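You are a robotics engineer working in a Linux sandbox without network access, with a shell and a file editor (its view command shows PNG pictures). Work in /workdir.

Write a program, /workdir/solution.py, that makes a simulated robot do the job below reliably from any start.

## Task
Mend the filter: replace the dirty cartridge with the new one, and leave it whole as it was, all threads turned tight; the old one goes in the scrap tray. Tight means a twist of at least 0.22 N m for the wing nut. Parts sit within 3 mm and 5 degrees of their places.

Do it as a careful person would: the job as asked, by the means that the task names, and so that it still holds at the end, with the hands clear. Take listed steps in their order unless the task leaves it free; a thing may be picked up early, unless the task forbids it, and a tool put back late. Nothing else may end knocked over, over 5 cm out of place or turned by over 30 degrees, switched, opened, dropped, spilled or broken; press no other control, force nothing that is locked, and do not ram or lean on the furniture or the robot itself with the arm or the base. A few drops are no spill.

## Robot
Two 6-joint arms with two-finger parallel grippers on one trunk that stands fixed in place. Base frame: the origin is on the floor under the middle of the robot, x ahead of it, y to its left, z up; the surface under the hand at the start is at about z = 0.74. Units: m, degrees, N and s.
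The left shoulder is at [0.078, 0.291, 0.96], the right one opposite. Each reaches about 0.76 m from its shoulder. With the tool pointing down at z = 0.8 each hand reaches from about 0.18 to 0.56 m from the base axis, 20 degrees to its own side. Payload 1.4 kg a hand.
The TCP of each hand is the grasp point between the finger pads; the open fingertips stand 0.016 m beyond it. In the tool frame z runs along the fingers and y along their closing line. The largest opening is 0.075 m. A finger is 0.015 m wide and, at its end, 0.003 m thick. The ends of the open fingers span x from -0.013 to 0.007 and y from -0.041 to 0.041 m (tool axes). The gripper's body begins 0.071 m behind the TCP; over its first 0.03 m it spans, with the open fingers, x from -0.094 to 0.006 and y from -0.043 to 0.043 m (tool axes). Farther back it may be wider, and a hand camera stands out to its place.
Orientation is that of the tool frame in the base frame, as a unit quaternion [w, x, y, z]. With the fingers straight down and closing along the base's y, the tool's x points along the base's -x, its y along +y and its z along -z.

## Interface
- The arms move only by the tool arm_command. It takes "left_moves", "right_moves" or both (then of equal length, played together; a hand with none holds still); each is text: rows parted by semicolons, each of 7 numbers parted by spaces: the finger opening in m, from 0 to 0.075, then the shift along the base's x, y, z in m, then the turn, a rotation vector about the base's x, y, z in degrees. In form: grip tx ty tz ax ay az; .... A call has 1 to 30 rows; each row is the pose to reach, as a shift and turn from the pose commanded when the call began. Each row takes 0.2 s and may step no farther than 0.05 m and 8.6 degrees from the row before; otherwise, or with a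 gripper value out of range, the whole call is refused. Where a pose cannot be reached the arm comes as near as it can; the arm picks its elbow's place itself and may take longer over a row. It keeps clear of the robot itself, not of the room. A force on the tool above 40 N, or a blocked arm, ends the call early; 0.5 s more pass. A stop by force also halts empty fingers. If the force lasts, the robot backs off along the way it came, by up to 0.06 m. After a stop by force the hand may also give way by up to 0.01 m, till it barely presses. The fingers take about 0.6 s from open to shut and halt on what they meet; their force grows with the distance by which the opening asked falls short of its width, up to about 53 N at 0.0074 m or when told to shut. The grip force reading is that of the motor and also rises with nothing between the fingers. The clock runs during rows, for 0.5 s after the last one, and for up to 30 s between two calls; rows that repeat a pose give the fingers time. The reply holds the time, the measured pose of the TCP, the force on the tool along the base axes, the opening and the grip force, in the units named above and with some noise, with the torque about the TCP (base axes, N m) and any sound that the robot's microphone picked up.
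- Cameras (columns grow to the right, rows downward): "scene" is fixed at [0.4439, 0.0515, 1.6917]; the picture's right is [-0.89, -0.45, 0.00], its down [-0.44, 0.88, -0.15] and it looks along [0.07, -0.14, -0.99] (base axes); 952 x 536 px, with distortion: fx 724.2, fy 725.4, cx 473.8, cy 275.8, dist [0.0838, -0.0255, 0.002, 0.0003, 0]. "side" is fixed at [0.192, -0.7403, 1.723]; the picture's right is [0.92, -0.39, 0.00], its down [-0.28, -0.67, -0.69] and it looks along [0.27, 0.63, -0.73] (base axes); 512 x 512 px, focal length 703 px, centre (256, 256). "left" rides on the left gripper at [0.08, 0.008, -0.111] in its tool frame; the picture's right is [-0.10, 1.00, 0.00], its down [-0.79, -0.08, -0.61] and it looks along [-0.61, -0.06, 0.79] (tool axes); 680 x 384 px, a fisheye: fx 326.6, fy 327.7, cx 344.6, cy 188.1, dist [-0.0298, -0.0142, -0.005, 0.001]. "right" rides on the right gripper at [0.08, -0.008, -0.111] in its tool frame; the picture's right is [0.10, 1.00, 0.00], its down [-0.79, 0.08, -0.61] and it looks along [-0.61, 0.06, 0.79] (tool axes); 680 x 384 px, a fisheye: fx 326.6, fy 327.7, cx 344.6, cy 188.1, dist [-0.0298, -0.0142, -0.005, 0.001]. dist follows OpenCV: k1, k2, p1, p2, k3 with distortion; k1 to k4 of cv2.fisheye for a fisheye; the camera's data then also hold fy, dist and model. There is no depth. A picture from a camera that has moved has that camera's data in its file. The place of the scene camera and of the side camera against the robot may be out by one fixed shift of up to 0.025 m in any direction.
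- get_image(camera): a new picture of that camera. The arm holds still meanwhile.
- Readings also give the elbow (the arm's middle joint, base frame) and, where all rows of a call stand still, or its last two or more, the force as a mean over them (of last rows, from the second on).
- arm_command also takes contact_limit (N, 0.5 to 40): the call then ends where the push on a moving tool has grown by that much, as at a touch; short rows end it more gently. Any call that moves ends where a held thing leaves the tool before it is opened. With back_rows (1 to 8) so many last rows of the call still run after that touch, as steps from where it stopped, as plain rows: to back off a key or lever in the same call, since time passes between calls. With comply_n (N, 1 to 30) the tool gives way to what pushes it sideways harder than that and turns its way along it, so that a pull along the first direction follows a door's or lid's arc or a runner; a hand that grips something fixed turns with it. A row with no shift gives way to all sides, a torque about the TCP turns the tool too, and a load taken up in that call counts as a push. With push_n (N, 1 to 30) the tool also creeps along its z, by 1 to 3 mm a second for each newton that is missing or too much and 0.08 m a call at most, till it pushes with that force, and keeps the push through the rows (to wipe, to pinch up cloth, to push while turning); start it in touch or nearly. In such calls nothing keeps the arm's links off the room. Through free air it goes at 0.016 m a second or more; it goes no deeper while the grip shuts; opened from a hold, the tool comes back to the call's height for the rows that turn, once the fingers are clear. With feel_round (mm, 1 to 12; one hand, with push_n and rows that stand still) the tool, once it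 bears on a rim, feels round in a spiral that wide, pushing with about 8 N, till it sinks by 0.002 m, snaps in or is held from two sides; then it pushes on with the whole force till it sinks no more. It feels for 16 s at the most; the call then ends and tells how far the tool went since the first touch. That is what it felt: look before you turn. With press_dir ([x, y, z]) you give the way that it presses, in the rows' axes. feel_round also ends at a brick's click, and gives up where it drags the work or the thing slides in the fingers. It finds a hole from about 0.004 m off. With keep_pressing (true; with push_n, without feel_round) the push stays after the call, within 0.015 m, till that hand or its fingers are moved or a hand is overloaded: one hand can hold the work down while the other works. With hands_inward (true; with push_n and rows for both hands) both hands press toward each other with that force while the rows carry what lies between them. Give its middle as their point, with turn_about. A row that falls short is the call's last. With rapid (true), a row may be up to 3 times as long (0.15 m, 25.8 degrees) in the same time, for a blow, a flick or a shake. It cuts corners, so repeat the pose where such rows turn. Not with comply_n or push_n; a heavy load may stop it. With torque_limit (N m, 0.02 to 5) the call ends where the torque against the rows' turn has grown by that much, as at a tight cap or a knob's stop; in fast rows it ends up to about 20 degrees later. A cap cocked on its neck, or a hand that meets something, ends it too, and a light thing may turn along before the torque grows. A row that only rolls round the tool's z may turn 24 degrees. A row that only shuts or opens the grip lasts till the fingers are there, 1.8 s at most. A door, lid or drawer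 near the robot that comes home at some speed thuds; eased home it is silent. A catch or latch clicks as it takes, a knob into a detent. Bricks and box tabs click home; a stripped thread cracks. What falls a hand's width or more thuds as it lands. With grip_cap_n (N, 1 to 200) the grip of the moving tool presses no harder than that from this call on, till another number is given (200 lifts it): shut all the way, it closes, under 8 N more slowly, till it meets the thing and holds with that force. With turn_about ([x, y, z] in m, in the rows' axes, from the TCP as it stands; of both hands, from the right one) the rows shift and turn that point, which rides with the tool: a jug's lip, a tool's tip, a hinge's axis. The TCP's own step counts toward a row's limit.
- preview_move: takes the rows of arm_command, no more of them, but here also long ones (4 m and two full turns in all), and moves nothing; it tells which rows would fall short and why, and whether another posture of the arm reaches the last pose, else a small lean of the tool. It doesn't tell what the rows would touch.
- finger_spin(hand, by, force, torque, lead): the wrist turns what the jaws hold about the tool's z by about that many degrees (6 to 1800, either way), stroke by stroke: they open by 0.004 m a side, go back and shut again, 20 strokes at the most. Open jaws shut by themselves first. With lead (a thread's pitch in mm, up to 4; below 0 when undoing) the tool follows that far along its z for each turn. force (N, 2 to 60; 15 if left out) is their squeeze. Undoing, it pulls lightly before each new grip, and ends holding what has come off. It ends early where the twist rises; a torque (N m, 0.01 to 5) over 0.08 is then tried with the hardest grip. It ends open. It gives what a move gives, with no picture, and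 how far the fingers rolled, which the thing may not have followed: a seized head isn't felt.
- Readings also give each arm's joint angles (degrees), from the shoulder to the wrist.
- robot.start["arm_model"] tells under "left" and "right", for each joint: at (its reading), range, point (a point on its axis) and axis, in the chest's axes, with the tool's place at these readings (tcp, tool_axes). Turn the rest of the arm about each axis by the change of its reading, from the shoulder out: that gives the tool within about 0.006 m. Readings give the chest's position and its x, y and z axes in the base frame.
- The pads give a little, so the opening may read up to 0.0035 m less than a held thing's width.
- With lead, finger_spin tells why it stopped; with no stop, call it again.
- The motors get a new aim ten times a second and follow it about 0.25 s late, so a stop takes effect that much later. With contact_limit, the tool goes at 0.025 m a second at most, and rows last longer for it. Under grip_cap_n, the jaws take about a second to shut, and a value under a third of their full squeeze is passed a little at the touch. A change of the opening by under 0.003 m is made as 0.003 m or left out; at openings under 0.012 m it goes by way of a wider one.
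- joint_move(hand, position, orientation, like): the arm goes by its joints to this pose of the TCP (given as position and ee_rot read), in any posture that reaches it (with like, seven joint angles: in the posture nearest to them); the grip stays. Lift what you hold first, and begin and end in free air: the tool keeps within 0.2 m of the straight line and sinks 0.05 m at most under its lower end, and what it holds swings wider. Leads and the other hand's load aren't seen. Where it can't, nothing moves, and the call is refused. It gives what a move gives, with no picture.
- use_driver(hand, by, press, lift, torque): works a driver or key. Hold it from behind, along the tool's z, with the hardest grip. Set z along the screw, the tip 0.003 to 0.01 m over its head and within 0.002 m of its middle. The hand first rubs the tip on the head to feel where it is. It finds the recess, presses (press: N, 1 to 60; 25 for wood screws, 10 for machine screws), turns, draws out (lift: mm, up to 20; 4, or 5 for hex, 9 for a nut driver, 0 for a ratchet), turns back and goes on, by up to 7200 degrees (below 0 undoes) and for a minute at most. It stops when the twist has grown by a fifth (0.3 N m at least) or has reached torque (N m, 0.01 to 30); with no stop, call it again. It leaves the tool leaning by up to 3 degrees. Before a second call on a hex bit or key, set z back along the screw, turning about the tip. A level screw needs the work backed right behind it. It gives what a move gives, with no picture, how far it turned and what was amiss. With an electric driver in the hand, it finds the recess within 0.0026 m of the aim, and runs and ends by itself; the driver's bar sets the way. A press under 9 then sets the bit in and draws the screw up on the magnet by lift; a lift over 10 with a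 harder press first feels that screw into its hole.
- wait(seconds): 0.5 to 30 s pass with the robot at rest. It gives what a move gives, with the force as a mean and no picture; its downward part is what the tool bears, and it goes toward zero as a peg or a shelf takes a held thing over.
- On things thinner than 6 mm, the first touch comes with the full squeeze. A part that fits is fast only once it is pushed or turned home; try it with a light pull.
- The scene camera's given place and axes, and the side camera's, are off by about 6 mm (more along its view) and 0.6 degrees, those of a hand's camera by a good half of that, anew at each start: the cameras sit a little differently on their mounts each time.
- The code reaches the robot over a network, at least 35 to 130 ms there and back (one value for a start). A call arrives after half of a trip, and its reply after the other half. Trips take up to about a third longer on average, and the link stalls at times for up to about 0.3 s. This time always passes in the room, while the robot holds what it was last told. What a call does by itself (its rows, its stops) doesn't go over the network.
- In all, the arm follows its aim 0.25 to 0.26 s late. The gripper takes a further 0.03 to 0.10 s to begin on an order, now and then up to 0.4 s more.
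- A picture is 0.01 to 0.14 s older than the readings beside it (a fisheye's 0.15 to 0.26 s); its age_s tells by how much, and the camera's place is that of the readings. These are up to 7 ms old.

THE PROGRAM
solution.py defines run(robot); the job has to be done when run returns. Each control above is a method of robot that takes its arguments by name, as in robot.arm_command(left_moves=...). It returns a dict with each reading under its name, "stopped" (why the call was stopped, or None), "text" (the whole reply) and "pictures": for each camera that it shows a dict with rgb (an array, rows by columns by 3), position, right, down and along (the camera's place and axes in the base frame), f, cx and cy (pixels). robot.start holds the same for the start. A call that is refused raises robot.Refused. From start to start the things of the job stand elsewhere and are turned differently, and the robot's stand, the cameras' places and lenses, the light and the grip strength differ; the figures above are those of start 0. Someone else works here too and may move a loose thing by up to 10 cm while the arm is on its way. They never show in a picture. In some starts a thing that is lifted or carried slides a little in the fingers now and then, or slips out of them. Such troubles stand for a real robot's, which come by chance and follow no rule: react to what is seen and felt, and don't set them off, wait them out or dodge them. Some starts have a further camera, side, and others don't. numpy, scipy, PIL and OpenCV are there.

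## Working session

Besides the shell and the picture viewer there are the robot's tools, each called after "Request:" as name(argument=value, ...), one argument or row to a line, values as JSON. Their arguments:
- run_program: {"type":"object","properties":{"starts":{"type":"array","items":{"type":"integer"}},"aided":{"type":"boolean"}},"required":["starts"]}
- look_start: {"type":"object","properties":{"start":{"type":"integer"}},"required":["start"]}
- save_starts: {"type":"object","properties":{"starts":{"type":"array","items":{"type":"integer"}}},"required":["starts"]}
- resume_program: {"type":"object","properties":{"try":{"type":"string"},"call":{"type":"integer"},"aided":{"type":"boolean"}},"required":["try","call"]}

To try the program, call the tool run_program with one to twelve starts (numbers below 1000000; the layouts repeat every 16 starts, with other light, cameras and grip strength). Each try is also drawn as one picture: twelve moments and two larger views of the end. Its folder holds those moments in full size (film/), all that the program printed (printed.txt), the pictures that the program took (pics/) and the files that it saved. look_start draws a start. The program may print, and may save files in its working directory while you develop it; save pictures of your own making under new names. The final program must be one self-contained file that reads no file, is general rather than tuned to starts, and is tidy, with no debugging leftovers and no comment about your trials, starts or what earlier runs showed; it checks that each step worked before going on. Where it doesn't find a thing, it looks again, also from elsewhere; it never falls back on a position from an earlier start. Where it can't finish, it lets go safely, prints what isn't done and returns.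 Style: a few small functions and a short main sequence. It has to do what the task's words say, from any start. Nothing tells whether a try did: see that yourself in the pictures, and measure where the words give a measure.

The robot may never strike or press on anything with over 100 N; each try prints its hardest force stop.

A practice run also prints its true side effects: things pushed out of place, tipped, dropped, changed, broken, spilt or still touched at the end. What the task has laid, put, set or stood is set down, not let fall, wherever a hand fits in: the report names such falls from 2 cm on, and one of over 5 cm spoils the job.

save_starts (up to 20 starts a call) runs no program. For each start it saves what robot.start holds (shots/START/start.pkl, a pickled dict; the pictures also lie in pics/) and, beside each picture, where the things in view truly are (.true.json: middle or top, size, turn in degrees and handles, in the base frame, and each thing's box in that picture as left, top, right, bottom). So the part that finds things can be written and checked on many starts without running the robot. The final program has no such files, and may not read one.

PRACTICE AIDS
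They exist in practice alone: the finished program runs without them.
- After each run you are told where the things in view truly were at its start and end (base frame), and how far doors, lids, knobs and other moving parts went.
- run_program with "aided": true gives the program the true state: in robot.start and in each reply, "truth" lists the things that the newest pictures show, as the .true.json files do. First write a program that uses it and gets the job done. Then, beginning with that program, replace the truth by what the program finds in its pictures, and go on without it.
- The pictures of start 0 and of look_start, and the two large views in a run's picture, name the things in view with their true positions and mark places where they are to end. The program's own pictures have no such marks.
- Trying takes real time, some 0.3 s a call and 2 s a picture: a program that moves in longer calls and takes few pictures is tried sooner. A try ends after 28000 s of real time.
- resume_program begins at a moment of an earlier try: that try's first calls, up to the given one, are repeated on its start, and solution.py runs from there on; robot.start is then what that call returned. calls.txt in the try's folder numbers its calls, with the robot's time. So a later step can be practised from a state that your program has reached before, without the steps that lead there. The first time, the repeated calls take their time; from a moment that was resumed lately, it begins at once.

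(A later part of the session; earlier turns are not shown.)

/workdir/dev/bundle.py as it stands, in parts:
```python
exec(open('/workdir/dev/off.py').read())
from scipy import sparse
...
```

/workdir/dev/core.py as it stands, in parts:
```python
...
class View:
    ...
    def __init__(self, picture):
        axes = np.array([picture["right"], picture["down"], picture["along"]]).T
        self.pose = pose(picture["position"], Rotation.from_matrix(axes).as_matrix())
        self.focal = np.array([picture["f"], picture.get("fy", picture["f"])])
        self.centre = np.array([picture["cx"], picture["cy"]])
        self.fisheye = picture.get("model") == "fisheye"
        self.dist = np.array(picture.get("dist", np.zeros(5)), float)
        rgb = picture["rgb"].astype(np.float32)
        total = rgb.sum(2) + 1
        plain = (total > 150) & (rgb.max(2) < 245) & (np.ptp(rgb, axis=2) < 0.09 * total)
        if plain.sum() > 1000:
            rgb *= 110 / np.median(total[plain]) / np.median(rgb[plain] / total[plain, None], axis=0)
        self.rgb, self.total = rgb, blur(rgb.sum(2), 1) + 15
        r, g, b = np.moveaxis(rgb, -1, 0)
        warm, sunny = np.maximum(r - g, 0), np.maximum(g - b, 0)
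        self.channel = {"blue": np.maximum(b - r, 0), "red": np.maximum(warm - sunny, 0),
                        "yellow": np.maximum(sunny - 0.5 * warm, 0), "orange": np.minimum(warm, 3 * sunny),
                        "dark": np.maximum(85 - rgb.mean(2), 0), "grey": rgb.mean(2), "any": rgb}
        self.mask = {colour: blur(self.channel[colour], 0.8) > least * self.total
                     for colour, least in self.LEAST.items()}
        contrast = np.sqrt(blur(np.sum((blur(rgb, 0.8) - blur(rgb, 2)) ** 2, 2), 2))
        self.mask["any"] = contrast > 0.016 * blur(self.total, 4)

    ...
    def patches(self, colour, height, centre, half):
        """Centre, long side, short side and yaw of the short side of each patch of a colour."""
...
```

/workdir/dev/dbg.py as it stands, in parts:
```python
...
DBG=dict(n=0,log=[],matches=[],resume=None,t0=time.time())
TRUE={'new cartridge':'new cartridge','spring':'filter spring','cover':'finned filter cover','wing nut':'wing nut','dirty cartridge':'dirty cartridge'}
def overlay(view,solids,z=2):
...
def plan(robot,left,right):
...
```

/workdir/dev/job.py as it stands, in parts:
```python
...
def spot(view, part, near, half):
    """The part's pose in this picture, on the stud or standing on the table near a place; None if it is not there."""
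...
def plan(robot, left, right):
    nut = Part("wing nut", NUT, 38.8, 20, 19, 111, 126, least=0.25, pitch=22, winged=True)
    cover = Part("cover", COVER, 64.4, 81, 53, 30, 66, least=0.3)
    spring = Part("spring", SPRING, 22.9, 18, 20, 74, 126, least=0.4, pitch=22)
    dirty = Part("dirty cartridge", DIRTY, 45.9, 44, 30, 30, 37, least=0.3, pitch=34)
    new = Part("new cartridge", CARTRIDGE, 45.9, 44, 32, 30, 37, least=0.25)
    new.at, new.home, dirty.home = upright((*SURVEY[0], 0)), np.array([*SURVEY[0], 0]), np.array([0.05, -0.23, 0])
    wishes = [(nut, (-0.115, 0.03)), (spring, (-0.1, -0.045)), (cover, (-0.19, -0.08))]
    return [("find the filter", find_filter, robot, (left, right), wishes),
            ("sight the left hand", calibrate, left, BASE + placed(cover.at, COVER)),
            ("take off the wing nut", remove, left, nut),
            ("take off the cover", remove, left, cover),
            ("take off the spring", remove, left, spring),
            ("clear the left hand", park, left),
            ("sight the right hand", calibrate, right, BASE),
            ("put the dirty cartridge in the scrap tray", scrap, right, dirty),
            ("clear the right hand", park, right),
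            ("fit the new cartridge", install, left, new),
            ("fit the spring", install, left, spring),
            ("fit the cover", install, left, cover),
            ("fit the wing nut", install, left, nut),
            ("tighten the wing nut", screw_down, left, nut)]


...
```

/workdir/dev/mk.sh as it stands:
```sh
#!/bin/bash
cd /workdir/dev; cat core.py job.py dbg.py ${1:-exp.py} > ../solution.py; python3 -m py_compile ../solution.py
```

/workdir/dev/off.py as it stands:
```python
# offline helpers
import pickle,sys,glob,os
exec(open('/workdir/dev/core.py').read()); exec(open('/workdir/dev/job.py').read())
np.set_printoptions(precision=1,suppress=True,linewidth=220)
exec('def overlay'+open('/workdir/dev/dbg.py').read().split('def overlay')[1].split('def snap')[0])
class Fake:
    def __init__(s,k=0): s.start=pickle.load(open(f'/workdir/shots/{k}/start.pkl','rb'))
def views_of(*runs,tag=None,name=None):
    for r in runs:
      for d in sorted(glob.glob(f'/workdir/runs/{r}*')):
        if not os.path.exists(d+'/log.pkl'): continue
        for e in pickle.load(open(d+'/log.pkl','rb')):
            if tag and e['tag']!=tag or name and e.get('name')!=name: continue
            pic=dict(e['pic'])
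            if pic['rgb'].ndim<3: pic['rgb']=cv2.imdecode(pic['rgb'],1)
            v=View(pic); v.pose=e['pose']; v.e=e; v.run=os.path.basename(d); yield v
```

```bash
cd /workdir/dev; cat > /tmp/t.py <<'E'
exec(open('/workdir/dev/off.py').read())
import time
steps=plan(None,None,None); P={a.name:a for s in steps for a in s if isinstance(a,Part)}
_m=match; M=[]
def match(*a):
    r=_m(*a); M.append((round(r[1],2),len(a[2]))); return r
for v in views_of('011',tag='spot'):
    e=v.e; p=P[{'cartridge':'new cartridge'}.get(e['name'],e['name'])]; t=time.time(); M.clear()
    f=spot(v,p,e['at'][:3,3],0.16); print(p.name,e['at'][:3,3]*1000,None if f is None else f[:3,3]*1000,M,round(time.time()-t,1))
for v in views_of('010'):
    e=v.e; out=[]
    for n in ('dirty cartridge','spring','wing nut','new cartridge','cover'):
        M.clear(); f=spot(v,P[n],np.array([0,0,0]),0.3); out.append((n[:3],None if f is None else (f[:3,3]*1000).round().tolist(),[m[0] for m in M]))
    print(e['tag'],out,[(m*1000,round(l*1000),round(s*1000)) for m,l,s,_ in v.patches('orange',0.02,(0.05,-0.2),0.25) if l>0.05])
E
python3 /tmp/t.py 2>&1 | sed 's/np.float64//g'
```

```text
new cartridge [ 61.1 120.1   0. ] [ 61.3 120.1  -0. ] [((0.36), 25), ((0.01), 3)] 0.2
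new cartridge [ 61.8 120.   -0.1] [ 61.8 120.   -0.1] [((0.45), 25), ((0.03), 3)] 0.2
spring [-100.1  -44.4   -0.1] [-100.1  -44.5   -0. ] [((0.56), 50), ((0.4), 15)] 0.3
spring [-100.1  -45.1   -0.3] [-100.1  -45.1   -0.3] [((0.6), 100), ((0.47), 15)] 0.4
cover [-192.9  -74.3   -0. ] [-192.3  -75.5   -0.3] [((0.61), 25)] 0.1
cover [-192.8  -75.    -0.2] [-192.9  -74.7    0.2] [((0.44), 25)] 0.1
wing nut [-112.6   32.3   -0.1] [-112.6   32.4   -0. ] [((0.54), 225), ((0.06), 45)] 0.7
wing nut [-113.    32.2   -0.3] [-113.    32.2   -0.3] [((0.58), 225), ((0.06), 45)] 0.8
pre [('dir', [-0.0, 0.0, 32.0], [(0.17), (0.31)]), ('spr', [-0.0, 1.0, 74.0], [0, (0.55)]), ('win', None, [(0.15), (0.04)]), ('new', [62.0, 119.0, -0.0], [(0.45), (0.07)]), ('cov', None, [(0.07), (0.01)])] [(array([  55.3, -234.9]), 202, 128)]
springgrip [('dir', None, [(0.29), (0.3)]), ('spr', [1.0, 0.0, 74.0], [(0.39), (0.56)]), ('win', None, [(0.15), (0.04)]), ('new', [62.0, 119.0, -0.0], [(0.44), (0.06)]), ('cov', None, [(0.07), (0.03)])] [(array([  58.3, -236.1]), 210, 135)]
springup [('dir', [-0.0, 1.0, 30.0], [(0.3), (0.45)]), ('spr', None, [(0.19), (0.39)]), ('win', None, [(0.16), (0.07)]), ('new', [62.0, 119.0, 0.0], [(0.28), (0.03)]), ('cov', None, [0, (0.0)])] [(array([  53., -234.]), 184, 130)]
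springlow [('dir', [70.0, 122.0, -0.0], [(0.31), (0.3)]), ('spr', [-0.0, -1.0, 93.0], [(0.26), (0.47)]), ('win', [-113.0, 32.0, -0.0], [(0.52), (0.04)]), ('new', [61.0, 119.0, -0.0], [(0.43), (0.11)]), ('cov', None, [(0.15), (0.05)])] [(array([  46., -199.]), 214, 75)]
springdown [('dir', [71.0, 123.0, -0.0], [(0.3), (0.29)]), ('spr', [-0.0, -1.0, 76.0], [(0.37), (0.52)]), ('win', [-113.0, 32.0, -0.0], [(0.63), (0.01)]), ('new', [61.0, 120.0, -0.0], [(0.31), (0.1)]), ('cov', None, [(0.08), (0.0)])] [(array([  16.7, -165.8]), 142, 109)]
springdown [('dir', [61.0, 119.0, -0.0], [(0.39), (0.28)]), ('spr', [-100.0, -45.0, -0.0], [(0.57), (0.41)]), ('win', [-113.0, 31.0, -0.0], [(0.48), (0.03)]), ('new', [61.0, 119.0, -0.0], [(0.5), (0.09)]), ('cov', None, [(0.13), (0.01)])] [(array([  74.3, -218.1]), 259, 129)]
springdown [('dir', [1.0, 1.0, 29.0], [(0.34), (0.46)]), ('spr', [-100.0, -45.0, 0.0], [(0.59), (0.33)]), ('win', None, [(0.16), (0.05)]), ('new', [61.0, 119.0, -0.0], [(0.47), (0.04)]), ('cov', [-191.0, -75.0, 0.0], [(0.45), (0.03)])] [(array([  71.9, -226.4]), 230, 130)]
springdown [('dir', [0.0, 1.0, 29.0], [(0.32), (0.53)]), ('spr', [-100.0, -46.0, -0.0], [(0.63), (0.29)]), ('win', None, [(0.19), (0.08)]), ('new', [62.0, 119.0, 0.0], [(0.44), (0.04)]), ('cov', [-191.0, -76.0, 0.0], [(0.39), (0.0)])] [(array([  53., -235.]), 174, 138)]
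survey [('dir', [1.0, -0.0, 33.0], [(0.18), (0.38)]), ('spr', [-99.0, -43.0, 0.0], [(0.52), (0.33)]), ('win', [-112.0, 33.0, -0.0], [(0.56), (0.1)]), ('new', [61.0, 121.0, 0.0], [(0.25), (0.05)]), ('cov', [-191.0, -74.0, -0.0], [(0.49), (0.02)])] [(array([  55.1, -226.7]), 191, 133)]
rcal [('dir', [0.0, 0.0, 29.0], [(0.36), (0.5)]), ('spr', None, [(0.34), (0.37)]), ('win', [-113.0, 30.0, -0.0], [(0.48), (0.08)]), ('new', [63.0, 121.0, -0.0], [(0.4), (0.03)]), ('cov', None, [(0.07), (0.0)])] [(array([  67., -234.]), 152, 106)]
rcal [('dir', [-0.0, 0.0, 30.0], [(0.32), (0.47)]), ('spr', None, [(0.35), (0.32)]), ('win', None, [(0.21), (0.06)]), ('new', [63.0, 121.0, 0.0], [(0.43), (0.1)]), ('cov', None, [(0.09), (0.01)])] [(array([  90., -223.]), 130, 64)]
rcal [('dir', [0.0, 0.0, 29.0], [(0.39), (0.58)]), ('spr', None, [0, (0.29)]), ('win', None, [(0.17), (0.07)]), ('new', [63.0, 120.0, 0.0], [(0.47), (0.14)]), ('cov', None, [0, (0.01)])] [(array([  54.2, -234.8]), 166, 139)]
rcal [('dir', [0.0, 0.0, 30.0], [(0.13), (0.45)]), ('spr', None, [(0.4), (0.3)]), ('win', [-111.0, 30.0, -0.0], [(0.54), (0.07)]), ('new', [63.0, 121.0, 0.0], [(0.28), (0.13)]), ('cov', None, [0, (0.0)])] []
rcal [('dir', [0.0, 1.0, 29.0], [(0.15), (0.44)]), ('spr', None, [0, (0.32)]), ('win', None, [(0.21), (0.06)]), ('new', [63.0, 121.0, -0.0], [(0.39), (0.16)]), ('cov', None, [(0.12), (0.02)])] [(array([ 101., -196.]), 76, 50)]
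rpre [('dir', [2.0, 2.0, 29.0], [(0.1), (0.44)]), ('spr', None, [(0.23), (0.36)]), ('win', None, [0, (0.05)]), ('new', [63.0, 121.0, 0.0], [(0.33), (0.14)]), ('cov', None, [(0.09), (0.02)])] [(array([  96.8, -167.3]), 84, 26)]
dirtygrip [('dir', None, [(0.17), (0.23)]), ('spr', None, [(0.1), (0.28)]), ('win', [-112.0, 28.0, -0.0], [(0.53), (0.08)]), ('new', None, [(0.12), (0.1)]), ('cov', None, [(0.06), (0.01)])] [(array([  97.7, -166.3]), 110, 24)]
dirtyup [('dir', [62.0, 120.0, 0.0], [(0.39), (0.03)]), ('spr', None, [0, (0.32)]), ('win', None, [(0.17), (0.05)]), ('new', [62.0, 120.0, -0.0], [(0.46), (0.02)]), ('cov', None, [0, (0.02)])] []
overtray [('dir', [61.0, 119.0, 0.0], [(0.3), (0.14)]), ('spr', None, [(0.22), (0.37)]), ('win', [82.0, 115.0, -0.0], [(0.25), (0.05)]), ('new', [62.0, 120.0, -0.0], [(0.32), (0.05)]), ('cov', None, [(0.06), (0.01)])] [(array([ 105.9, -217.8]), 170, 69)]
intray [('dir', None, [(0.28), (0.17)]), ('spr', [-99.0, -49.0, -0.0], [(0.7), (0.36)]), ('win', [-112.0, 29.0, -0.0], [(0.52), (0.06)]), ('new', [61.0, 119.0, 0.0], [(0.26), (0.04)]), ('cov', None, [0, (0.01)])] [(array([  53., -229.]), 154, 134)]
bare [('dir', [62.0, 120.0, -0.0], [(0.32), (0.12)]), ('spr', [-100.0, -45.0, -0.0], [(0.54), (0.33)]), ('win', None, [(0.18), (0.08)]), ('new', [62.0, 120.0, -0.0], [(0.44), (0.04)]), ('cov', [-192.0, -76.0, -0.0], [(0.41), (0.0)])] [(array([  12.2, -238.6]), 198, 69), (array([  93.4, -173.5]), 110, 33)]
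bare [('dir', [68.0, 120.0, -0.0], [(0.34), (0.02)]), ('spr', [-99.0, -44.0, 0.0], [(0.48), (0.32)]), ('win', None, [(0.15), (0.03)]), ('new', [61.0, 120.0, -0.0], [(0.46), (0.01)]), ('cov', None, [(0.2), (0.02)])] [(array([  41.1, -235. ]), 221, 106), (array([  95.9, -167.5]), 120, 24)]
```

```bash
cd /workdir/dev; sed -i 's/np.maximum(85 - rgb.mean(2), 0)/np.maximum(95 - rgb.max(2), 0)/' core.py; sed -i 's/74, 126, least=0.4,/74, 126, least=0.44,/' job.py; python3 /tmp/t.py 2>&1 | sed 's/np.float64//g' | cut -c1-75 | tail -21; ./mk.sh
```

```text
pre [('dir', [1.0, -1.0, 29.0], [(0.21), (0.3)]), ('spr', [-0.0, 1.0, 74.0]
springgrip [('dir', None, [(0.11), (0.3)]), ('spr', [1.0, 0.0, 74.0], [(0.3
springup [('dir', [-1.0, 1.0, 30.0], [(0.13), (0.45)]), ('spr', None, [(0.1
springlow [('dir', [1.0, 1.0, 33.0], [(0.18), (0.3)]), ('spr', [-0.0, -1.0,
springdown [('dir', None, [(0.17), (0.28)]), ('spr', [-0.0, -1.0, 76.0], [(
springdown [('dir', None, [(0.23), (0.28)]), ('spr', [-100.0, -45.0, -0.0],
springdown [('dir', [1.0, 1.0, 29.0], [(0.22), (0.47)]), ('spr', [-100.0, -
springdown [('dir', [-0.0, 1.0, 30.0], [(0.29), (0.55)]), ('spr', [-100.0, 
survey [('dir', [1.0, -0.0, 33.0], [(0.38), (0.41)]), ('spr', [-99.0, -43.0
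rcal [('dir', [-0.0, -0.0, 30.0], [(0.13), (0.5)]), ('spr', None, [(0.34), 
rcal [('dir', [-0.0, 0.0, 30.0], [(0.14), (0.49)]), ('spr', None, [(0.35), 
rcal [('dir', [0.0, 0.0, 29.0], [(0.17), (0.58)]), ('spr', None, [0, (0.29)
rcal [('dir', [0.0, 0.0, 30.0], [(0.13), (0.46)]), ('spr', None, [(0.4), (0
rcal [('dir', [0.0, 1.0, 29.0], [(0.23), (0.44)]), ('spr', None, [0, (0.32)
rpre [('dir', [0.0, 1.0, 29.0], [(0.11), (0.45)]), ('spr', None, [(0.23), (
dirtygrip [('dir', None, [(0.17), (0.24)]), ('spr', None, [(0.1), (0.28)]),
dirtyup [('dir', None, [(0.12), (0.03)]), ('spr', None, [0, (0.32)]), ('win
overtray [('dir', None, [(0.21), (0.14)]), ('spr', None, [(0.22), (0.37)]),
intray [('dir', [45.0, -231.0, 0.0], [(0.79), (0.15)]), ('spr', [-99.0, -49
bare [('dir', None, [(0.19), (0.12)]), ('spr', [-100.0, -45.0, -0.0], [(0.5
bare [('dir', None, [(0.25), (0.03)]), ('spr', [-99.0, -44.0, 0.0], [(0.48)
```

Request:
run_program(
  starts=[1,2,3],
  aided=true,
)

```text
start 1: the program ran to its end; ended at 1399 s after 967 calls; force stops 0; side effects: none; picture: runs/014_start1/film.png
truly, at the start (base frame, m): new cartridge middle [0.54, 0.221, 0.762], turned -79.0 degrees; finned filter cover middle [0.5, 0.05, 0.81], turned -90.0 degrees; wing nut middle [0.5, 0.05, 0.861], turned -90.0 degrees; scrap top [0.55, -0.18, 0.744], turned -90.0 degrees; front sprocket middle [0.28, 0.17, 0.748], turned -78.0 degrees; smallest silver gear middle [0.34, 0.29, 0.749], turned -94.0 degrees; scrap tray middle [0.55, -0.18, 0.756], turned -90.0 degrees
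truly, at the end (base frame, m): new cartridge middle [0.5, 0.05, 0.792], turned -96.0 degrees; finned filter cover middle [0.5, 0.05, 0.81], turned -86.0 degrees; wing nut middle [0.5, 0.05, 0.861], turned -90.0 degrees; dirty cartridge middle [0.55, -0.175, 0.766], turned -115.0 degrees; scrap top [0.55, -0.18, 0.744], turned -90.0 degrees; smallest silver gear middle [0.34, 0.29, 0.749], turned -94.0 degrees; front sprocket middle [0.28, 0.17, 0.748], turned -78.0 degrees; scrap tray middle [0.55, -0.18, 0.756], turned -90.0 degrees
rks 0.41 true [0.0, -0.0, 127.0, 101.0, 0] err [ 0.  0. -1.] 
  [830] nut wing nut [  0.    0.  115.6] yaw 11 tilt 0.0 share [0.59] marks 0.40 true [0.0, -0.0, 126.0, -79.0, 0] err [ 0.   0.  -0.4] 
  [843] nut wing nut [  0.    0.  114.8] yaw 10 tilt 0.0 share [0.56] marks 0.40 true [0.0, -0.0, 125.0, 101.0, 0] err [ 0.   0.  -0.2] 
  [856] nut wing nut [  0.    0.  114.1] yaw 11 tilt 0.0 share [0.55] marks 0.40 true [0.0, -0.0, 125.0, -79.0, 0] err [ 0.   0.  -0.9] 
  [869] nut wing nut [  0.    0.  113.6] yaw 12 tilt 0.0 share [0.51] marks 0.40 true [0.0, -0.0, 124.0, 102.0, 0] err [ 0.   0.  -0.4] 
  [883] nut wing nut [  0.    0.  112.8] yaw 168 tilt 0.0 share [0.48] marks 0.40 true [0.0, -0.0, 123.0, -101.0, 0] err [ 0.   0.  -0.2] 
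  [898] nut wing nut [  0.    0.  112.1] yaw 11 tilt 0.0 share [0.45] marks 0.41 true [0.0, -0.0, 123.0, 102.0, 0] err [ 0.   0.  -0.9] 
  [911] nut wing nut [  0.    0.  111.7] yaw 11 tilt 0.0 share [0.49] marks 0.41 true [0.0, -0.0, 122.0, -79.0, 0] err [ 0.   0.  -0.3] 
  [924] nut wing nut [  0.   0. 111.] yaw 11 tilt 0.0 share [0.46] marks 0.42 true [0.0, -0.0, 122.0, 101.0, 0] err [ 0.  0. -1.] 
  [940] nut wing nut [  0.    0.  110.5] yaw 14 tilt 0.0 share [0.46] marks 0.42 true [0.0, -0.0, 121.0, -76.0, 0] err [ 0.   0.  -0.5] 
     # 944 arm_command ['stopped in row 3 (left hand): the torque grew by the amount asked; the commanded pose is now the measured one']
     stroke -1 lead 0 True stopped in row 3 (left hand): the torque grew by the amount  open 38.9 F[-4.9  3.5 -1.5] Tz -0.18
  [947] nut wing nut [  0.    0.  110.6] yaw 10 tilt 0.0 share [0.45] marks 0.41 true [0.0, -0.0, 121.0, -80.0, 0] err [ 0.   0.  -0.4] 
     # 951 arm_command ['stopped in row 7 (left hand): the torque grew by the amount asked; the commanded pose is now the measured one']
     stroke -1 lead 6 True stopped in row 7 (left hand): the torque grew by the amount  open 38.3 F[-2.2  0.8 -0.6] Tz -0.14
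  [954] nut wing nut [  0.    0.  110.4] yaw 2 tilt 0.0 share [0.48] marks 0.42 true [0.0, -0.0, 121.0, -88.0, 0] err [ 0.   0.  -0.6] 
     # 959 arm_command ['stopped in row 3 (left hand): the torque grew by the amount asked; the commanded pose is now the measured one']
     stroke -1 lead 6 True stopped in row 3 (left hand): the torque grew by the amount  open 38.6 F[-2.   2.6 -0.5] Tz -0.13
  [961] nut wing nut [  0.    0.  110.5] yaw 0 tilt 0.0 share [0.45] marks 0.43 true [0.0, -0.0, 121.0, -90.0, 0] err [ 0.   0.  -0.5] 
END 967 t 700

start 2: the program ran to its end; ended at 27 s after 16 calls; force stops 0; side effects: none; picture: runs/014_start2/film.png
truly, at the start (base frame, m): new cartridge middle [0.437, 0.225, 0.762], turned -118.0 degrees; finned filter cover middle [0.5, 0.05, 0.81], turned -90.0 degrees; wing nut middle [0.5, 0.05, 0.861], turned -90.0 degrees; scrap top [0.55, -0.18, 0.744], turned -90.0 degrees; front sprocket middle [0.28, 0.17, 0.748], turned -78.0 degrees; smallest silver gear middle [0.34, 0.29, 0.749], turned -94.0 degrees; scrap tray middle [0.55, -0.18, 0.756], turned -90.0 degrees
truly, at the end (base frame, m): new cartridge middle [0.437, 0.225, 0.762], turned -118.0 degrees; finned filter cover middle [0.5, 0.05, 0.81], turned -90.0 degrees; wing nut middle [0.5, 0.05, 0.861], turned -90.0 degrees; scrap top [0.55, -0.18, 0.744], turned -90.0 degrees; smallest silver gear middle [0.34, 0.29, 0.749], turned -94.0 degrees; front sprocket middle [0.28, 0.17, 0.748], turned -78.0 degrees; scrap tray middle [0.55, -0.18, 0.756], turned -90.0 degrees
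STEP 0 find the filter call 0 t 0
  site [ 775.8 -125.   740. ] 12.9 [('wing nut', array([-106.,   26.])), ('spring', array([-102.,  -46.])), ('cover', array([-118.,  116.]))]
STEP 1 sight the left hand call 5 t 4
Stopped: the left hand does not reach [-0.   0.1  0.2]. Not done: sight the left hand; take off the wing nut; take off the cover; take off the spring; clear the left hand; sight the right hand; put the dirty cartridge in the scrap tray; clear the right hand; fit the new cartridge; fit the spring; fit the cover; fit the wing nut; tighten the wing nut.
END 16 t 12

start 3: the program ran to its end; ended at 1430 s after 967 calls; force stops 0; side effects: none; picture: runs/014_start3/film.png
truly, at the start (base frame, m): new cartridge middle [0.408, 0.222, 0.762], turned -56.0 degrees; finned filter cover middle [0.5, 0.1, 0.81], turned -90.0 degrees; wing nut middle [0.5, 0.1, 0.861], turned -90.0 degrees; scrap top [0.55, -0.13, 0.744], turned -90.0 degrees; scrap tray middle [0.55, -0.13, 0.756], turned -90.0 degrees; front sprocket middle [0.28, 0.22, 0.748], turned -78.0 degrees; smallest silver gear middle [0.34, 0.34, 0.749], turned -94.0 degrees
truly, at the end (base frame, m): new cartridge middle [0.499, 0.1, 0.792], turned -68.0 degrees; finned filter cover middle [0.5, 0.1, 0.81], turned -91.0 degrees; wing nut middle [0.5, 0.1, 0.861], turned -85.0 degrees; dirty cartridge middle [0.548, -0.129, 0.766], turned -113.0 degrees; scrap top [0.55, -0.13, 0.744], turned -90.0 degrees; smallest silver gear middle [0.34, 0.34, 0.749], turned -94.0 degrees; front sprocket middle [0.28, 0.22, 0.748], turned -78.0 degrees; scrap tray middle [0.55, -0.13, 0.756], turned -90.0 degrees
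share [0.58] marks 0.41 true [0.0, 0.0, 127.0, 87.0, 0] err [ 0.  0. -1.] 
  [837] nut wing nut [  0.    0.  115.4] yaw 175 tilt 0.0 share [0.57] marks 0.41 true [0.0, 0.0, 126.0, -94.0, 0] err [ 0.   0.  -0.6] 
  [849] nut wing nut [  0.    0.  114.8] yaw -4 tilt 0.0 share [0.56] marks 0.40 true [0.0, 0.0, 125.0, 87.0, 0] err [ 0.   0.  -0.2] 
  [862] nut wing nut [  0.    0.  114.1] yaw 176 tilt 0.0 share [0.52] marks 0.41 true [0.0, 0.0, 125.0, -94.0, 0] err [ 0.   0.  -0.9] 
  [877] nut wing nut [  0.    0.  113.4] yaw -5 tilt 0.0 share [0.5] marks 0.41 true [0.0, 0.0, 124.0, 86.0, 0] err [ 0.   0.  -0.6] 
  [890] nut wing nut [  0.    0.  112.7] yaw -4 tilt 0.0 share [0.49] marks 0.40 true [0.0, 0.0, 123.0, -93.0, 0] err [ 0.   0.  -0.3] 
  [902] nut wing nut [  0.    0.  112.1] yaw -5 tilt 0.0 share [0.48] marks 0.41 true [0.0, 0.0, 123.0, 87.0, 0] err [ 0.   0.  -0.9] 
  [916] nut wing nut [  0.    0.  111.5] yaw 177 tilt 0.0 share [0.47] marks 0.41 true [0.0, 0.0, 122.0, -92.0, 0] err [ 0.   0.  -0.5] 
  [929] nut wing nut [  0.    0.  110.9] yaw -3 tilt 0.0 share [0.44] marks 0.41 true [0.0, 0.0, 122.0, 87.0, 0] err [ 0.   0.  -1.1] 
  [941] nut wing nut [  0.    0.  110.4] yaw 18 tilt 0.0 share [0.46] marks 0.41 true [0.0, 0.0, 121.0, -72.0, 0] err [ 0.   0.  -0.6] 
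     # 946 arm_command ['stopped in row 3 (left hand): the torque grew by the amount asked; the commanded pose is now the measured one']
     stroke -1 lead 0 True stopped in row 3 (left hand): the torque grew by the amount  open 38.6 F[-2.1  1.5 -1.1] Tz -0.09
  [949] nut wing nut [  0.    0.  110.4] yaw 16 tilt 0.0 share [0.47] marks 0.42 true [0.0, 0.0, 121.0, -75.0, 0] err [ 0.   0.  -0.6] 
     # 954 arm_command ['stopped in row 7 (left hand): the torque grew by the amount asked; the commanded pose is now the measured one']
     stroke -1 lead 6 True stopped in row 7 (left hand): the torque grew by the amount  open 38.6 F[-0.4  0.9 -0.6] Tz -0.05
  [957] nut wing nut [  0.    0.  110.4] yaw 7 tilt 0.0 share [0.46] marks 0.44 true [0.0, 0.0, 121.0, -83.0, 0] err [ 0.   0.  -0.6] 
     # 960 arm_command ['stopped in row 3 (left hand): the torque grew by the amount asked; the commanded pose is now the measured one']
     stroke -1 lead 6 True stopped in row 3 (left hand): the torque grew by the amount  open 38.6 F[0.  0.1 0.7] Tz -0.06
  [962] nut wing nut [  0.    0.  110.5] yaw 5 tilt 0.0 share [0.46] marks 0.45 true [0.0, 0.0, 121.0, -85.0, 0] err [ 0.   0.  -0.5] 
END 967 t 700
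```

```bash
cd /workdir
grep -v "\] nut wing" runs/014_start1/printed.txt | cut -c1-260
```

```text
STEP 0 find the filter call 0 t 0
  site [504.  63. 740.] -0.0 [('wing nut', array([-116.,   30.])), ('spring', array([-100.,  -46.])), ('cover', array([-190.,  -80.]))]
STEP 1 sight the left hand call 5 t 4
  calibrated [ 0.  -0.2  0.8  2.4 -0.3 -0.2] [16.8 13.4  1.3] [-0.1 -0.1  0. ] [ 2.  -1.7  2.6] [-0.2  0.2  0.1] 0.54
STEP 2 take off the wing nut call 19 t 15
  [21] spot wing nut [  0.6   0.1 110.3] yaw 1 tilt 0.6 share [0.0, 0.27] marks 0.41 true [0.0, -0.0, 121.0, -90.0, 0] err [ 0.5  0.  -0.7] 
     stroke 1 lead 6 False  open 15.9 F[-3.3  3.  -1.5] Tz -0.04
     stroke 1 lead 6 True  open 38.3 F[ 1.6 -0.2 -0.5] Tz -0.09
  [204] hold wing nut [  0.1   0.  143.6] yaw 38 tilt 0.7 share [0.58] marks 0.25 true [-1.0, 1.0, 155.0, -52.0, 1] err [ 1.1 -0.9 -1.4] moved [-1.4 -1.6  1.1  0.7  0.4  0.3] open 38.9 F[ 0.1  0.5 -0.2] Tz -0.05
  [207] hold wing nut [-114.    32.4   44.9] yaw -35 tilt 0.5 share [0.56] marks 0.35 true [-114.0, 33.0, 55.0, -126.0, 1] err [-0.1 -0.6 -0.1] moved [ 0.3  0.  -0.4 -0.2 -0.1  0. ] open 38.9 F[ 4.6 -3.2 -1.4] Tz 0.06
  [231] let go wing nut at [-114.9   30.1   -0.1]
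  [235] spot wing nut [-115.    28.9   -0. ] yaw 143 tilt 0.0 share [0.58] marks 0.54 true [-115.0, 29.0, 10.0, -126.0, 0] err [-0.  -0.1 -0. ] 
STEP 3 take off the cover call 235 t 209
  [238] spot cover [-0.2 -0.  30.4] yaw -1 tilt 0.3 share [0.2, 0.61] marks 0.53 true [0.0, -0.0, 70.0, -90.0, 0] err [-0.4  0.   0.9] 
  [242] spot cover [-0.3 -0.1 30.2] yaw 3 tilt 0.4 share [0.15, 0.4] marks 0.23 true [0.0, -0.0, 70.0, -90.0, 0] err [-0.5  0.   0.7] 
  [281] hold cover [ -0.7   0.9 138.2] yaw -30 tilt 1.3 share [0.5] marks 0.13 true [-1.0, 1.0, 179.0, -90.0, 0] err [ 1.  -0.6 -0.4] moved [ 1.9  0.2  1.1 -0.2  1.5 -0. ] open 64.4 F[ 7.1 -4.2 -0.2] Tz 0.04
  [284] hold cover [-192.4  -76.8   37.9] yaw -54 tilt 0.7 share [0.57] marks 0.52 true [-192.0, -76.0, 78.0, -110.0, 1] err [-0.6 -0.4  0.4] moved [ 1.4 -0.   1.2  0.1 -1.3 -0.3] open 64.4 F[ 0.1 -0.2 -0.6] Tz 0.00
  [307] let go cover at [-188.8  -80.7   -0.1]
  [311] spot cover [-187.9  -81.5   -0.2] yaw -8 tilt 0.1 share [0.65] marks 0.60 true [-188.0, -81.0, 40.0, -110.0, 0] err [ 0.1 -0.5  0.3] 
STEP 4 take off the spring call 311 t 247
  [314] spot spring [-0.4  0.1 74.3] yaw -1 tilt 1.0 share [0.0, 0.52] marks 0.51 true [0.0, -0.0, 83.0, -90.0, 0] err [-0.5  0.1  0.3] 
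  [318] spot spring [-0.2 -0.1 73.8] yaw 3 tilt 1.4 share [0.0, 0.59] marks 0.32 true [0.0, -0.0, 83.0, -90.0, 0] err [-0.4  0.1 -0.2] 
  [349] hold spring [  1.4   0.1 144.8] yaw -30 tilt 1.1 share [0.51] marks 0.26 true [0.0, 1.0, 155.0, -90.0, 0] err [ 1.6 -1.  -1.2] moved [-1.   0.5  0.3 -0.1  1.2 -0.2] open 22.9 F[-3.2  1.3 -2. ] Tz 0.00
  [352] hold spring [-97.7 -46.3  45.1] yaw -42 tilt 0.5 share [0.48] marks 0.51 true [-98.0, -45.0, 54.0, -102.0, 1] err [ 0.3 -1.2  0.1] moved [ 0.2  0.1 -0.4 -0.  -0.2 -0. ] open 22.9 F[ 0.7 -0.5  1.7] Tz 0.08
  [375] let go spring at [-99.5 -46.4  -0.2]
  [379] spot spring [-100.8  -46.9   -0. ] yaw -1 tilt 0.0 share [0.66] marks 0.56 true [-101.0, -47.0, 9.0, -102.0, 0] err [ 0.2  0.1 -0. ] 
STEP 5 clear the left hand call 379 t 282
STEP 6 sight the right hand call 381 t 283
  calibrated [-0.1  0.3  0.8  1.3  0.4  0.7] [12.  11.   5.3] [ 0.1 -0.  -0.1] [-0.3 -3.9 -1.9] [-0.2  0.  -0.2] 0.53
STEP 7 put the dirty cartridge in the scrap tray call 395 t 295
  [398] spot dirty cartridge [ 0.2  0.3 28.7] yaw -4 tilt 0.2 share [0.24, 0.48] marks 0.58 true [-1.0, -0.0, 52.0, -90.0, 0] err [ 1.2  0.3 -1.3] 
  [402] spot dirty cartridge [-0.4  0.1 29.5] yaw 3 tilt 0.3 share [0.18, 0.42] marks 0.25 true [-1.0, -0.0, 52.0, -90.0, 0] err [ 0.6  0.1 -0.5] 
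  [448] hold dirty cartridge [ -2.3   0.3 146.2] yaw 39 tilt 0.7 share [0.56] marks 0.16 true [-3.0, -0.0, 169.0, -90.0, 0] err [ 0.8  0.  -0.8] moved [ 0.2  1.2  0.1 -0.4 -0.4  0.5] open 46.1 F[-0.5  0.  -1.6] Tz -0.01
  [451] tray [  50. -228.    4.] [50.0, -230.0, 16.0, -90.0, 0]
  [454] hold dirty cartridge [  52.9 -227.2   45.2] yaw 15 tilt 0.3 share [0.53] marks 0.36 true [51.0, -226.0, 68.0, -115.0, 0] err [ 2.  -1.1 -0.8] moved [-0.  -0.3  0.1  0.   0.2 -0.5] open 46.1 F[-2.3 -0.4  1. ] Tz -0.07
  [479] let go dirty cartridge at [  52.3 -227.2    3. ]
  [483] spot dirty cartridge [  51.9 -226.    -0.1] yaw 6 tilt 0.0 share [0.64] marks 0.49 true [50.0, -225.0, 26.0, -115.0, 0] err [ 1.9 -1.1 -4.1] 
  [486] tray [  50. -228.    4.] [50.0, -230.0, 16.0, -90.0, 0]
STEP 8 clear the right hand call 486 t 341
STEP 9 fit the new cartridge call 488 t 342
  [491] spot new cartridge [ 39.2 171.8  -0. ] yaw 4 tilt 0.1 share [0.41] marks 0.58 true [40.0, 171.0, 22.0, -79.0, 0] err [-0.8  0.8 -0. ] 
  [495] spot new cartridge [ -0.9 145.8  -0.7] yaw -6 tilt 0.1 share [0.33] marks 0.50 true [-9.0, 140.0, 22.0, -78.0, 0] err [ 8.1  5.8 -0.7] 
  [514] hold new cartridge [-19.8 149.7  10.2] yaw -14 tilt 1.6 share [0.39] marks 0.42 true [-19.0, 149.0, 33.0, -79.0, 1] err [-0.2  0.7 -0.8] moved [14.4  0.1 -6.4  0.3  0.9 -0.4] open 44.4 F[-1.1  0.7 -0.9] Tz 0.02
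  [518] hold new cartridge [ -2.1   3.4 147.5] yaw -30 tilt 0.4 share [0.38] marks 0.16 true [-2.0, 3.0, 170.0, -95.0, 1] err [ 0.1  0.3 -0.5] moved [ 0.5  0.1 -0.6 -0.   0.2  0.1] open 44.4 F[-3.5  2.2 -1.6] Tz 0.04
  [544] hold new cartridge [-0.6 -0.8 57.7] yaw -31 tilt 0.1 share [0.39] marks 0.28 true [-1.0, -1.0, 80.0, -96.0, 1] err [ 0.4  0.2 -0.3] moved [-0.   0.1  0.1 -0.  -0.1  0.1] open 44.1 F[-3.1  1.7  0.1] Tz 0.02
  [561] hold new cartridge [ 0.6  0.  29.8] yaw -31 tilt 0.2 share [0.33] marks 0.30 true [0.0, -0.0, 52.0, -96.0, 0] err [ 0.7 -0.  -0.2] moved [-0.   0.1  0.  -0.   0.   0.1] open 44.1 F[-1.   0.7  3.5] Tz 0.00
  [567] let go new cartridge at [-0.1 -0.4 30.1]
  [571] spot new cartridge [ 0.   0.3 30.9] yaw 2 tilt 0.8 share [0.16, 0.34] marks 0.56 true [0.0, -0.0, 52.0, -96.0, 0] err [-0.2  0.4  0.9] 
STEP 10 fit the spring call 571 t 388
  [574] spot spring [-101.1  -47.1   -0. ] yaw -2 tilt 0.0 share [0.63] marks 0.58 true [-101.0, -47.0, 9.0, -102.0, 0] err [-0.1 -0.1 -0. ] 
  [578] spot spring [-100.7  -47.2   -0.3] yaw -2 tilt 0.0 share [0.59] marks 0.45 true [-101.0, -47.0, 9.0, -102.0, 0] err [ 0.3 -0.2 -0.3] 
  [592] hold spring [-100.   -48.9   11.1] yaw -43 tilt 1.1 share [0.58] marks 0.42 true [-101.0, -47.0, 21.0, -102.0, 0] err [ 1.  -1.8 -0.9] moved [-1.  -0.1  1.5  0.2 -1.1 -0.2] open 22.9 F[ 0.7 -0.7 -1.3] Tz 0.00
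  [596] hold spring [ -1.6  -2.  149.4] yaw -31 tilt 2.2 share [0.56] marks 0.29 true [-4.0, -1.0, 160.0, -91.0, 1] err [ 2.8 -1.1 -1.6] moved [ 0.3  0.1 -0.3  0.2  2.2 -0.3] open 22.9 F[-4.8  2.2 -2.3] Tz 0.00
  [604] hold spring [  0.5   0.4 134.2] yaw -31 tilt 0.5 share [0.53] marks 0.26 true [-1.0, 1.0, 144.0, -91.0, 2] err [ 1.5 -0.5 -0.8] moved [ 0.7  0.1 -1.   0.1 -0.2 -0.2] open 22.9 F[0.  0.2 0.8] Tz 0.04
  [607] hold spring [  0.6   0.2 145.1] yaw -31 tilt 0.5 share [0.47] marks 0.26 true [-2.0, 1.0, 156.0, -91.0, 2] err [ 2.6 -0.7 -1.9] moved [-0.4 -0.1  0.4  0.2 -0.2 -0. ] open 22.9 F[-2.3  1.5 -0.9] Tz -0.03
  [636] hold spring [ 2.5 -1.1 72.9] yaw -31 tilt 0.8 share [0.56] marks 0.37 true [0.0, -0.0, 83.0, -90.0, 2] err [ 2.3 -1.  -1.1] moved [-0.  -0.1  0.4 -0.3 -0.2  0.4] open 22.9 F[ 1.3 -1.6  4.1] Tz -0.02
  [641] let go spring at [ 2.5 -0.3 73.2]
  [645] spot spring [ 0.6  0.8 74.1] yaw -1 tilt 0.9 share [0.0, 0.44] marks 0.51 true [0.0, -0.0, 83.0, -90.0, 0] err [0.5 0.9 0.1] 
STEP 11 fit the cover call 645 t 432
  [647] spot cover [-188.   -81.3   -0.2] yaw -1 tilt 0.1 share [0.64] marks 0.60 true [-188.0, -81.0, 40.0, -110.0, 0] err [-0.1 -0.3  0.3] 
  [651] spot cover [-188.6  -80.1    0.4] yaw -2 tilt 0.1 share [0.47] marks 0.51 true [-188.0, -81.0, 40.0, -110.0, 0] err [-0.6  0.9  0.9] 
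  [673] hold cover [-195.8  -72.6    6.6] yaw -54 tilt 2.7 share [0.6] marks 0.50 true [-194.0, -75.0, 47.0, -110.0, 2] err [-0.8  0.8  0.1] moved [ 1.6 -0.1 -0.1 -0.1  0.8 -0.2] open 64.4 F[ 0.7 -0.3 -5. ] Tz -0.07
  [677] hold cover [ -6.3   2.  142.3] yaw -31 tilt 1.8 share [0.5] marks 0.13 true [-6.0, 1.0, 184.0, -87.0, 1] err [ 0.9  0.4 -1.3] moved [ 0.2 -0.   0.2 -0.1  0.6 -0.1] open 64.4 F[-3.7  1.7 -2.7] Tz -0.03
  [694] hold cover [ 0.1  0.6 86.7] yaw -31 tilt 0.3 share [0.45] marks 0.19 true [-1.0, -0.0, 128.0, -87.0, 1] err [ 1.2  0.4 -0.8] moved [ 0.1  0.1 -0.2 -0.1  0.2  0.2] open 64.4 F[-5.   2.8 -1.3] Tz 0.04
  [718] hold cover [ 0.7  0.1 29.5] yaw -31 tilt 0.3 share [0.5] marks 0.32 true [0.0, -0.0, 70.0, -86.0, 0] err [ 0.6  0.3 -0. ] moved [ 0.5 -0.1 -0.1  0.2 -0.  -0.2] open 64.4 F[-0.1  0.2  4.8] Tz 0.01
  [726] let go cover at [ 0.5 -0.2 29.6]
  [730] spot cover [ 0.4  0.1 29.7] yaw -0 tilt 0.2 share [0.22, 0.61] marks 0.54 true [0.0, -0.0, 70.0, -86.0, 0] err [0.3 0.2 0.2] 
STEP 12 fit the wing nut call 730 t 478
  [733] spot wing nut [-115.3   29.6   -0. ] yaw 145 tilt 0.0 share [0.55] marks 0.53 true [-115.0, 29.0, 10.0, -126.0, 0] err [-0.3  0.6 -0. ] 
  [737] spot wing nut [-115.6   29.8   -0.3] yaw 144 tilt 0.0 share [0.6] marks 0.46 true [-115.0, 29.0, 10.0, -126.0, 0] err [-0.6  0.8 -0.3] 
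  [754] hold wing nut [-117.5   29.4   13.7] yaw -36 tilt 0.3 share [0.59] marks 0.41 true [-117.0, 29.0, 24.0, -126.0, 0] err [-0.5  0.5 -0.3] moved [ 0.2 -0.2 -1.4  0.3 -0.3 -0.3] open 38.6 F[ 0.1 -0.1 -0.8] Tz 0.00
  [758] hold wing nut [ -0.9   0.3 146.5] yaw 19 tilt 0.4 share [0.56] marks 0.30 true [-2.0, -1.0, 158.0, -71.0, 0] err [ 1.   1.2 -1.5] moved [-1.4 -0.2  2.1 -0.1 -0.4  0.2] open 38.6 F[-5.   3.4 -3.5] Tz 0.00
  [773] hold wing nut [  0.5   0.5 117.8] yaw 20 tilt 1.6 share [0.53] marks 0.35 true [0.0, -0.0, 129.0, -70.0, 0] err [ 0.2  0.4 -1.2] moved [ 0.4  0.2 -0.5 -0.3 -1.3  0.1] open 38.6 F[-3.1  1.7  0.9] Tz 0.07
  [779] let go wing nut at [ -0.2   0.1 117.7]
  [781] spot wing nut [  0.   -0.2 117.3] yaw 90 tilt 0.6 share [0.0, 0.47] marks 0.36 true [0.0, -0.0, 128.0, -180.0, 0] err [ 0.1 -0.2 -0.7] 
STEP 13 tighten the wing nut call 781 t 511
     # 944 arm_command ['stopped in row 3 (left hand): the torque grew by the amount asked; the commanded pose is now the measured one']
     stroke -1 lead 0 True stopped in row 3 (left hand): the torque grew by the amount  open 38.9 F[-4.9  3.5 -1.5] Tz -0.18
     # 951 arm_command ['stopped in row 7 (left hand): the torque grew by the amount asked; the commanded pose is now the measured one']
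     stroke -1 lead 6 True stopped in row 7 (left hand): the torque grew by the amount  open 38.3 F[-2.2  0.8 -0.6] Tz -0.14
     # 959 arm_command ['stopped in row 3 (left hand): the torque grew by the amount asked; the commanded pose is now the measured one']
     stroke -1 lead 6 True stopped in row 3 (left hand): the torque grew by the amount  open 38.6 F[-2.   2.6 -0.5] Tz -0.13
END 967 t 700
```

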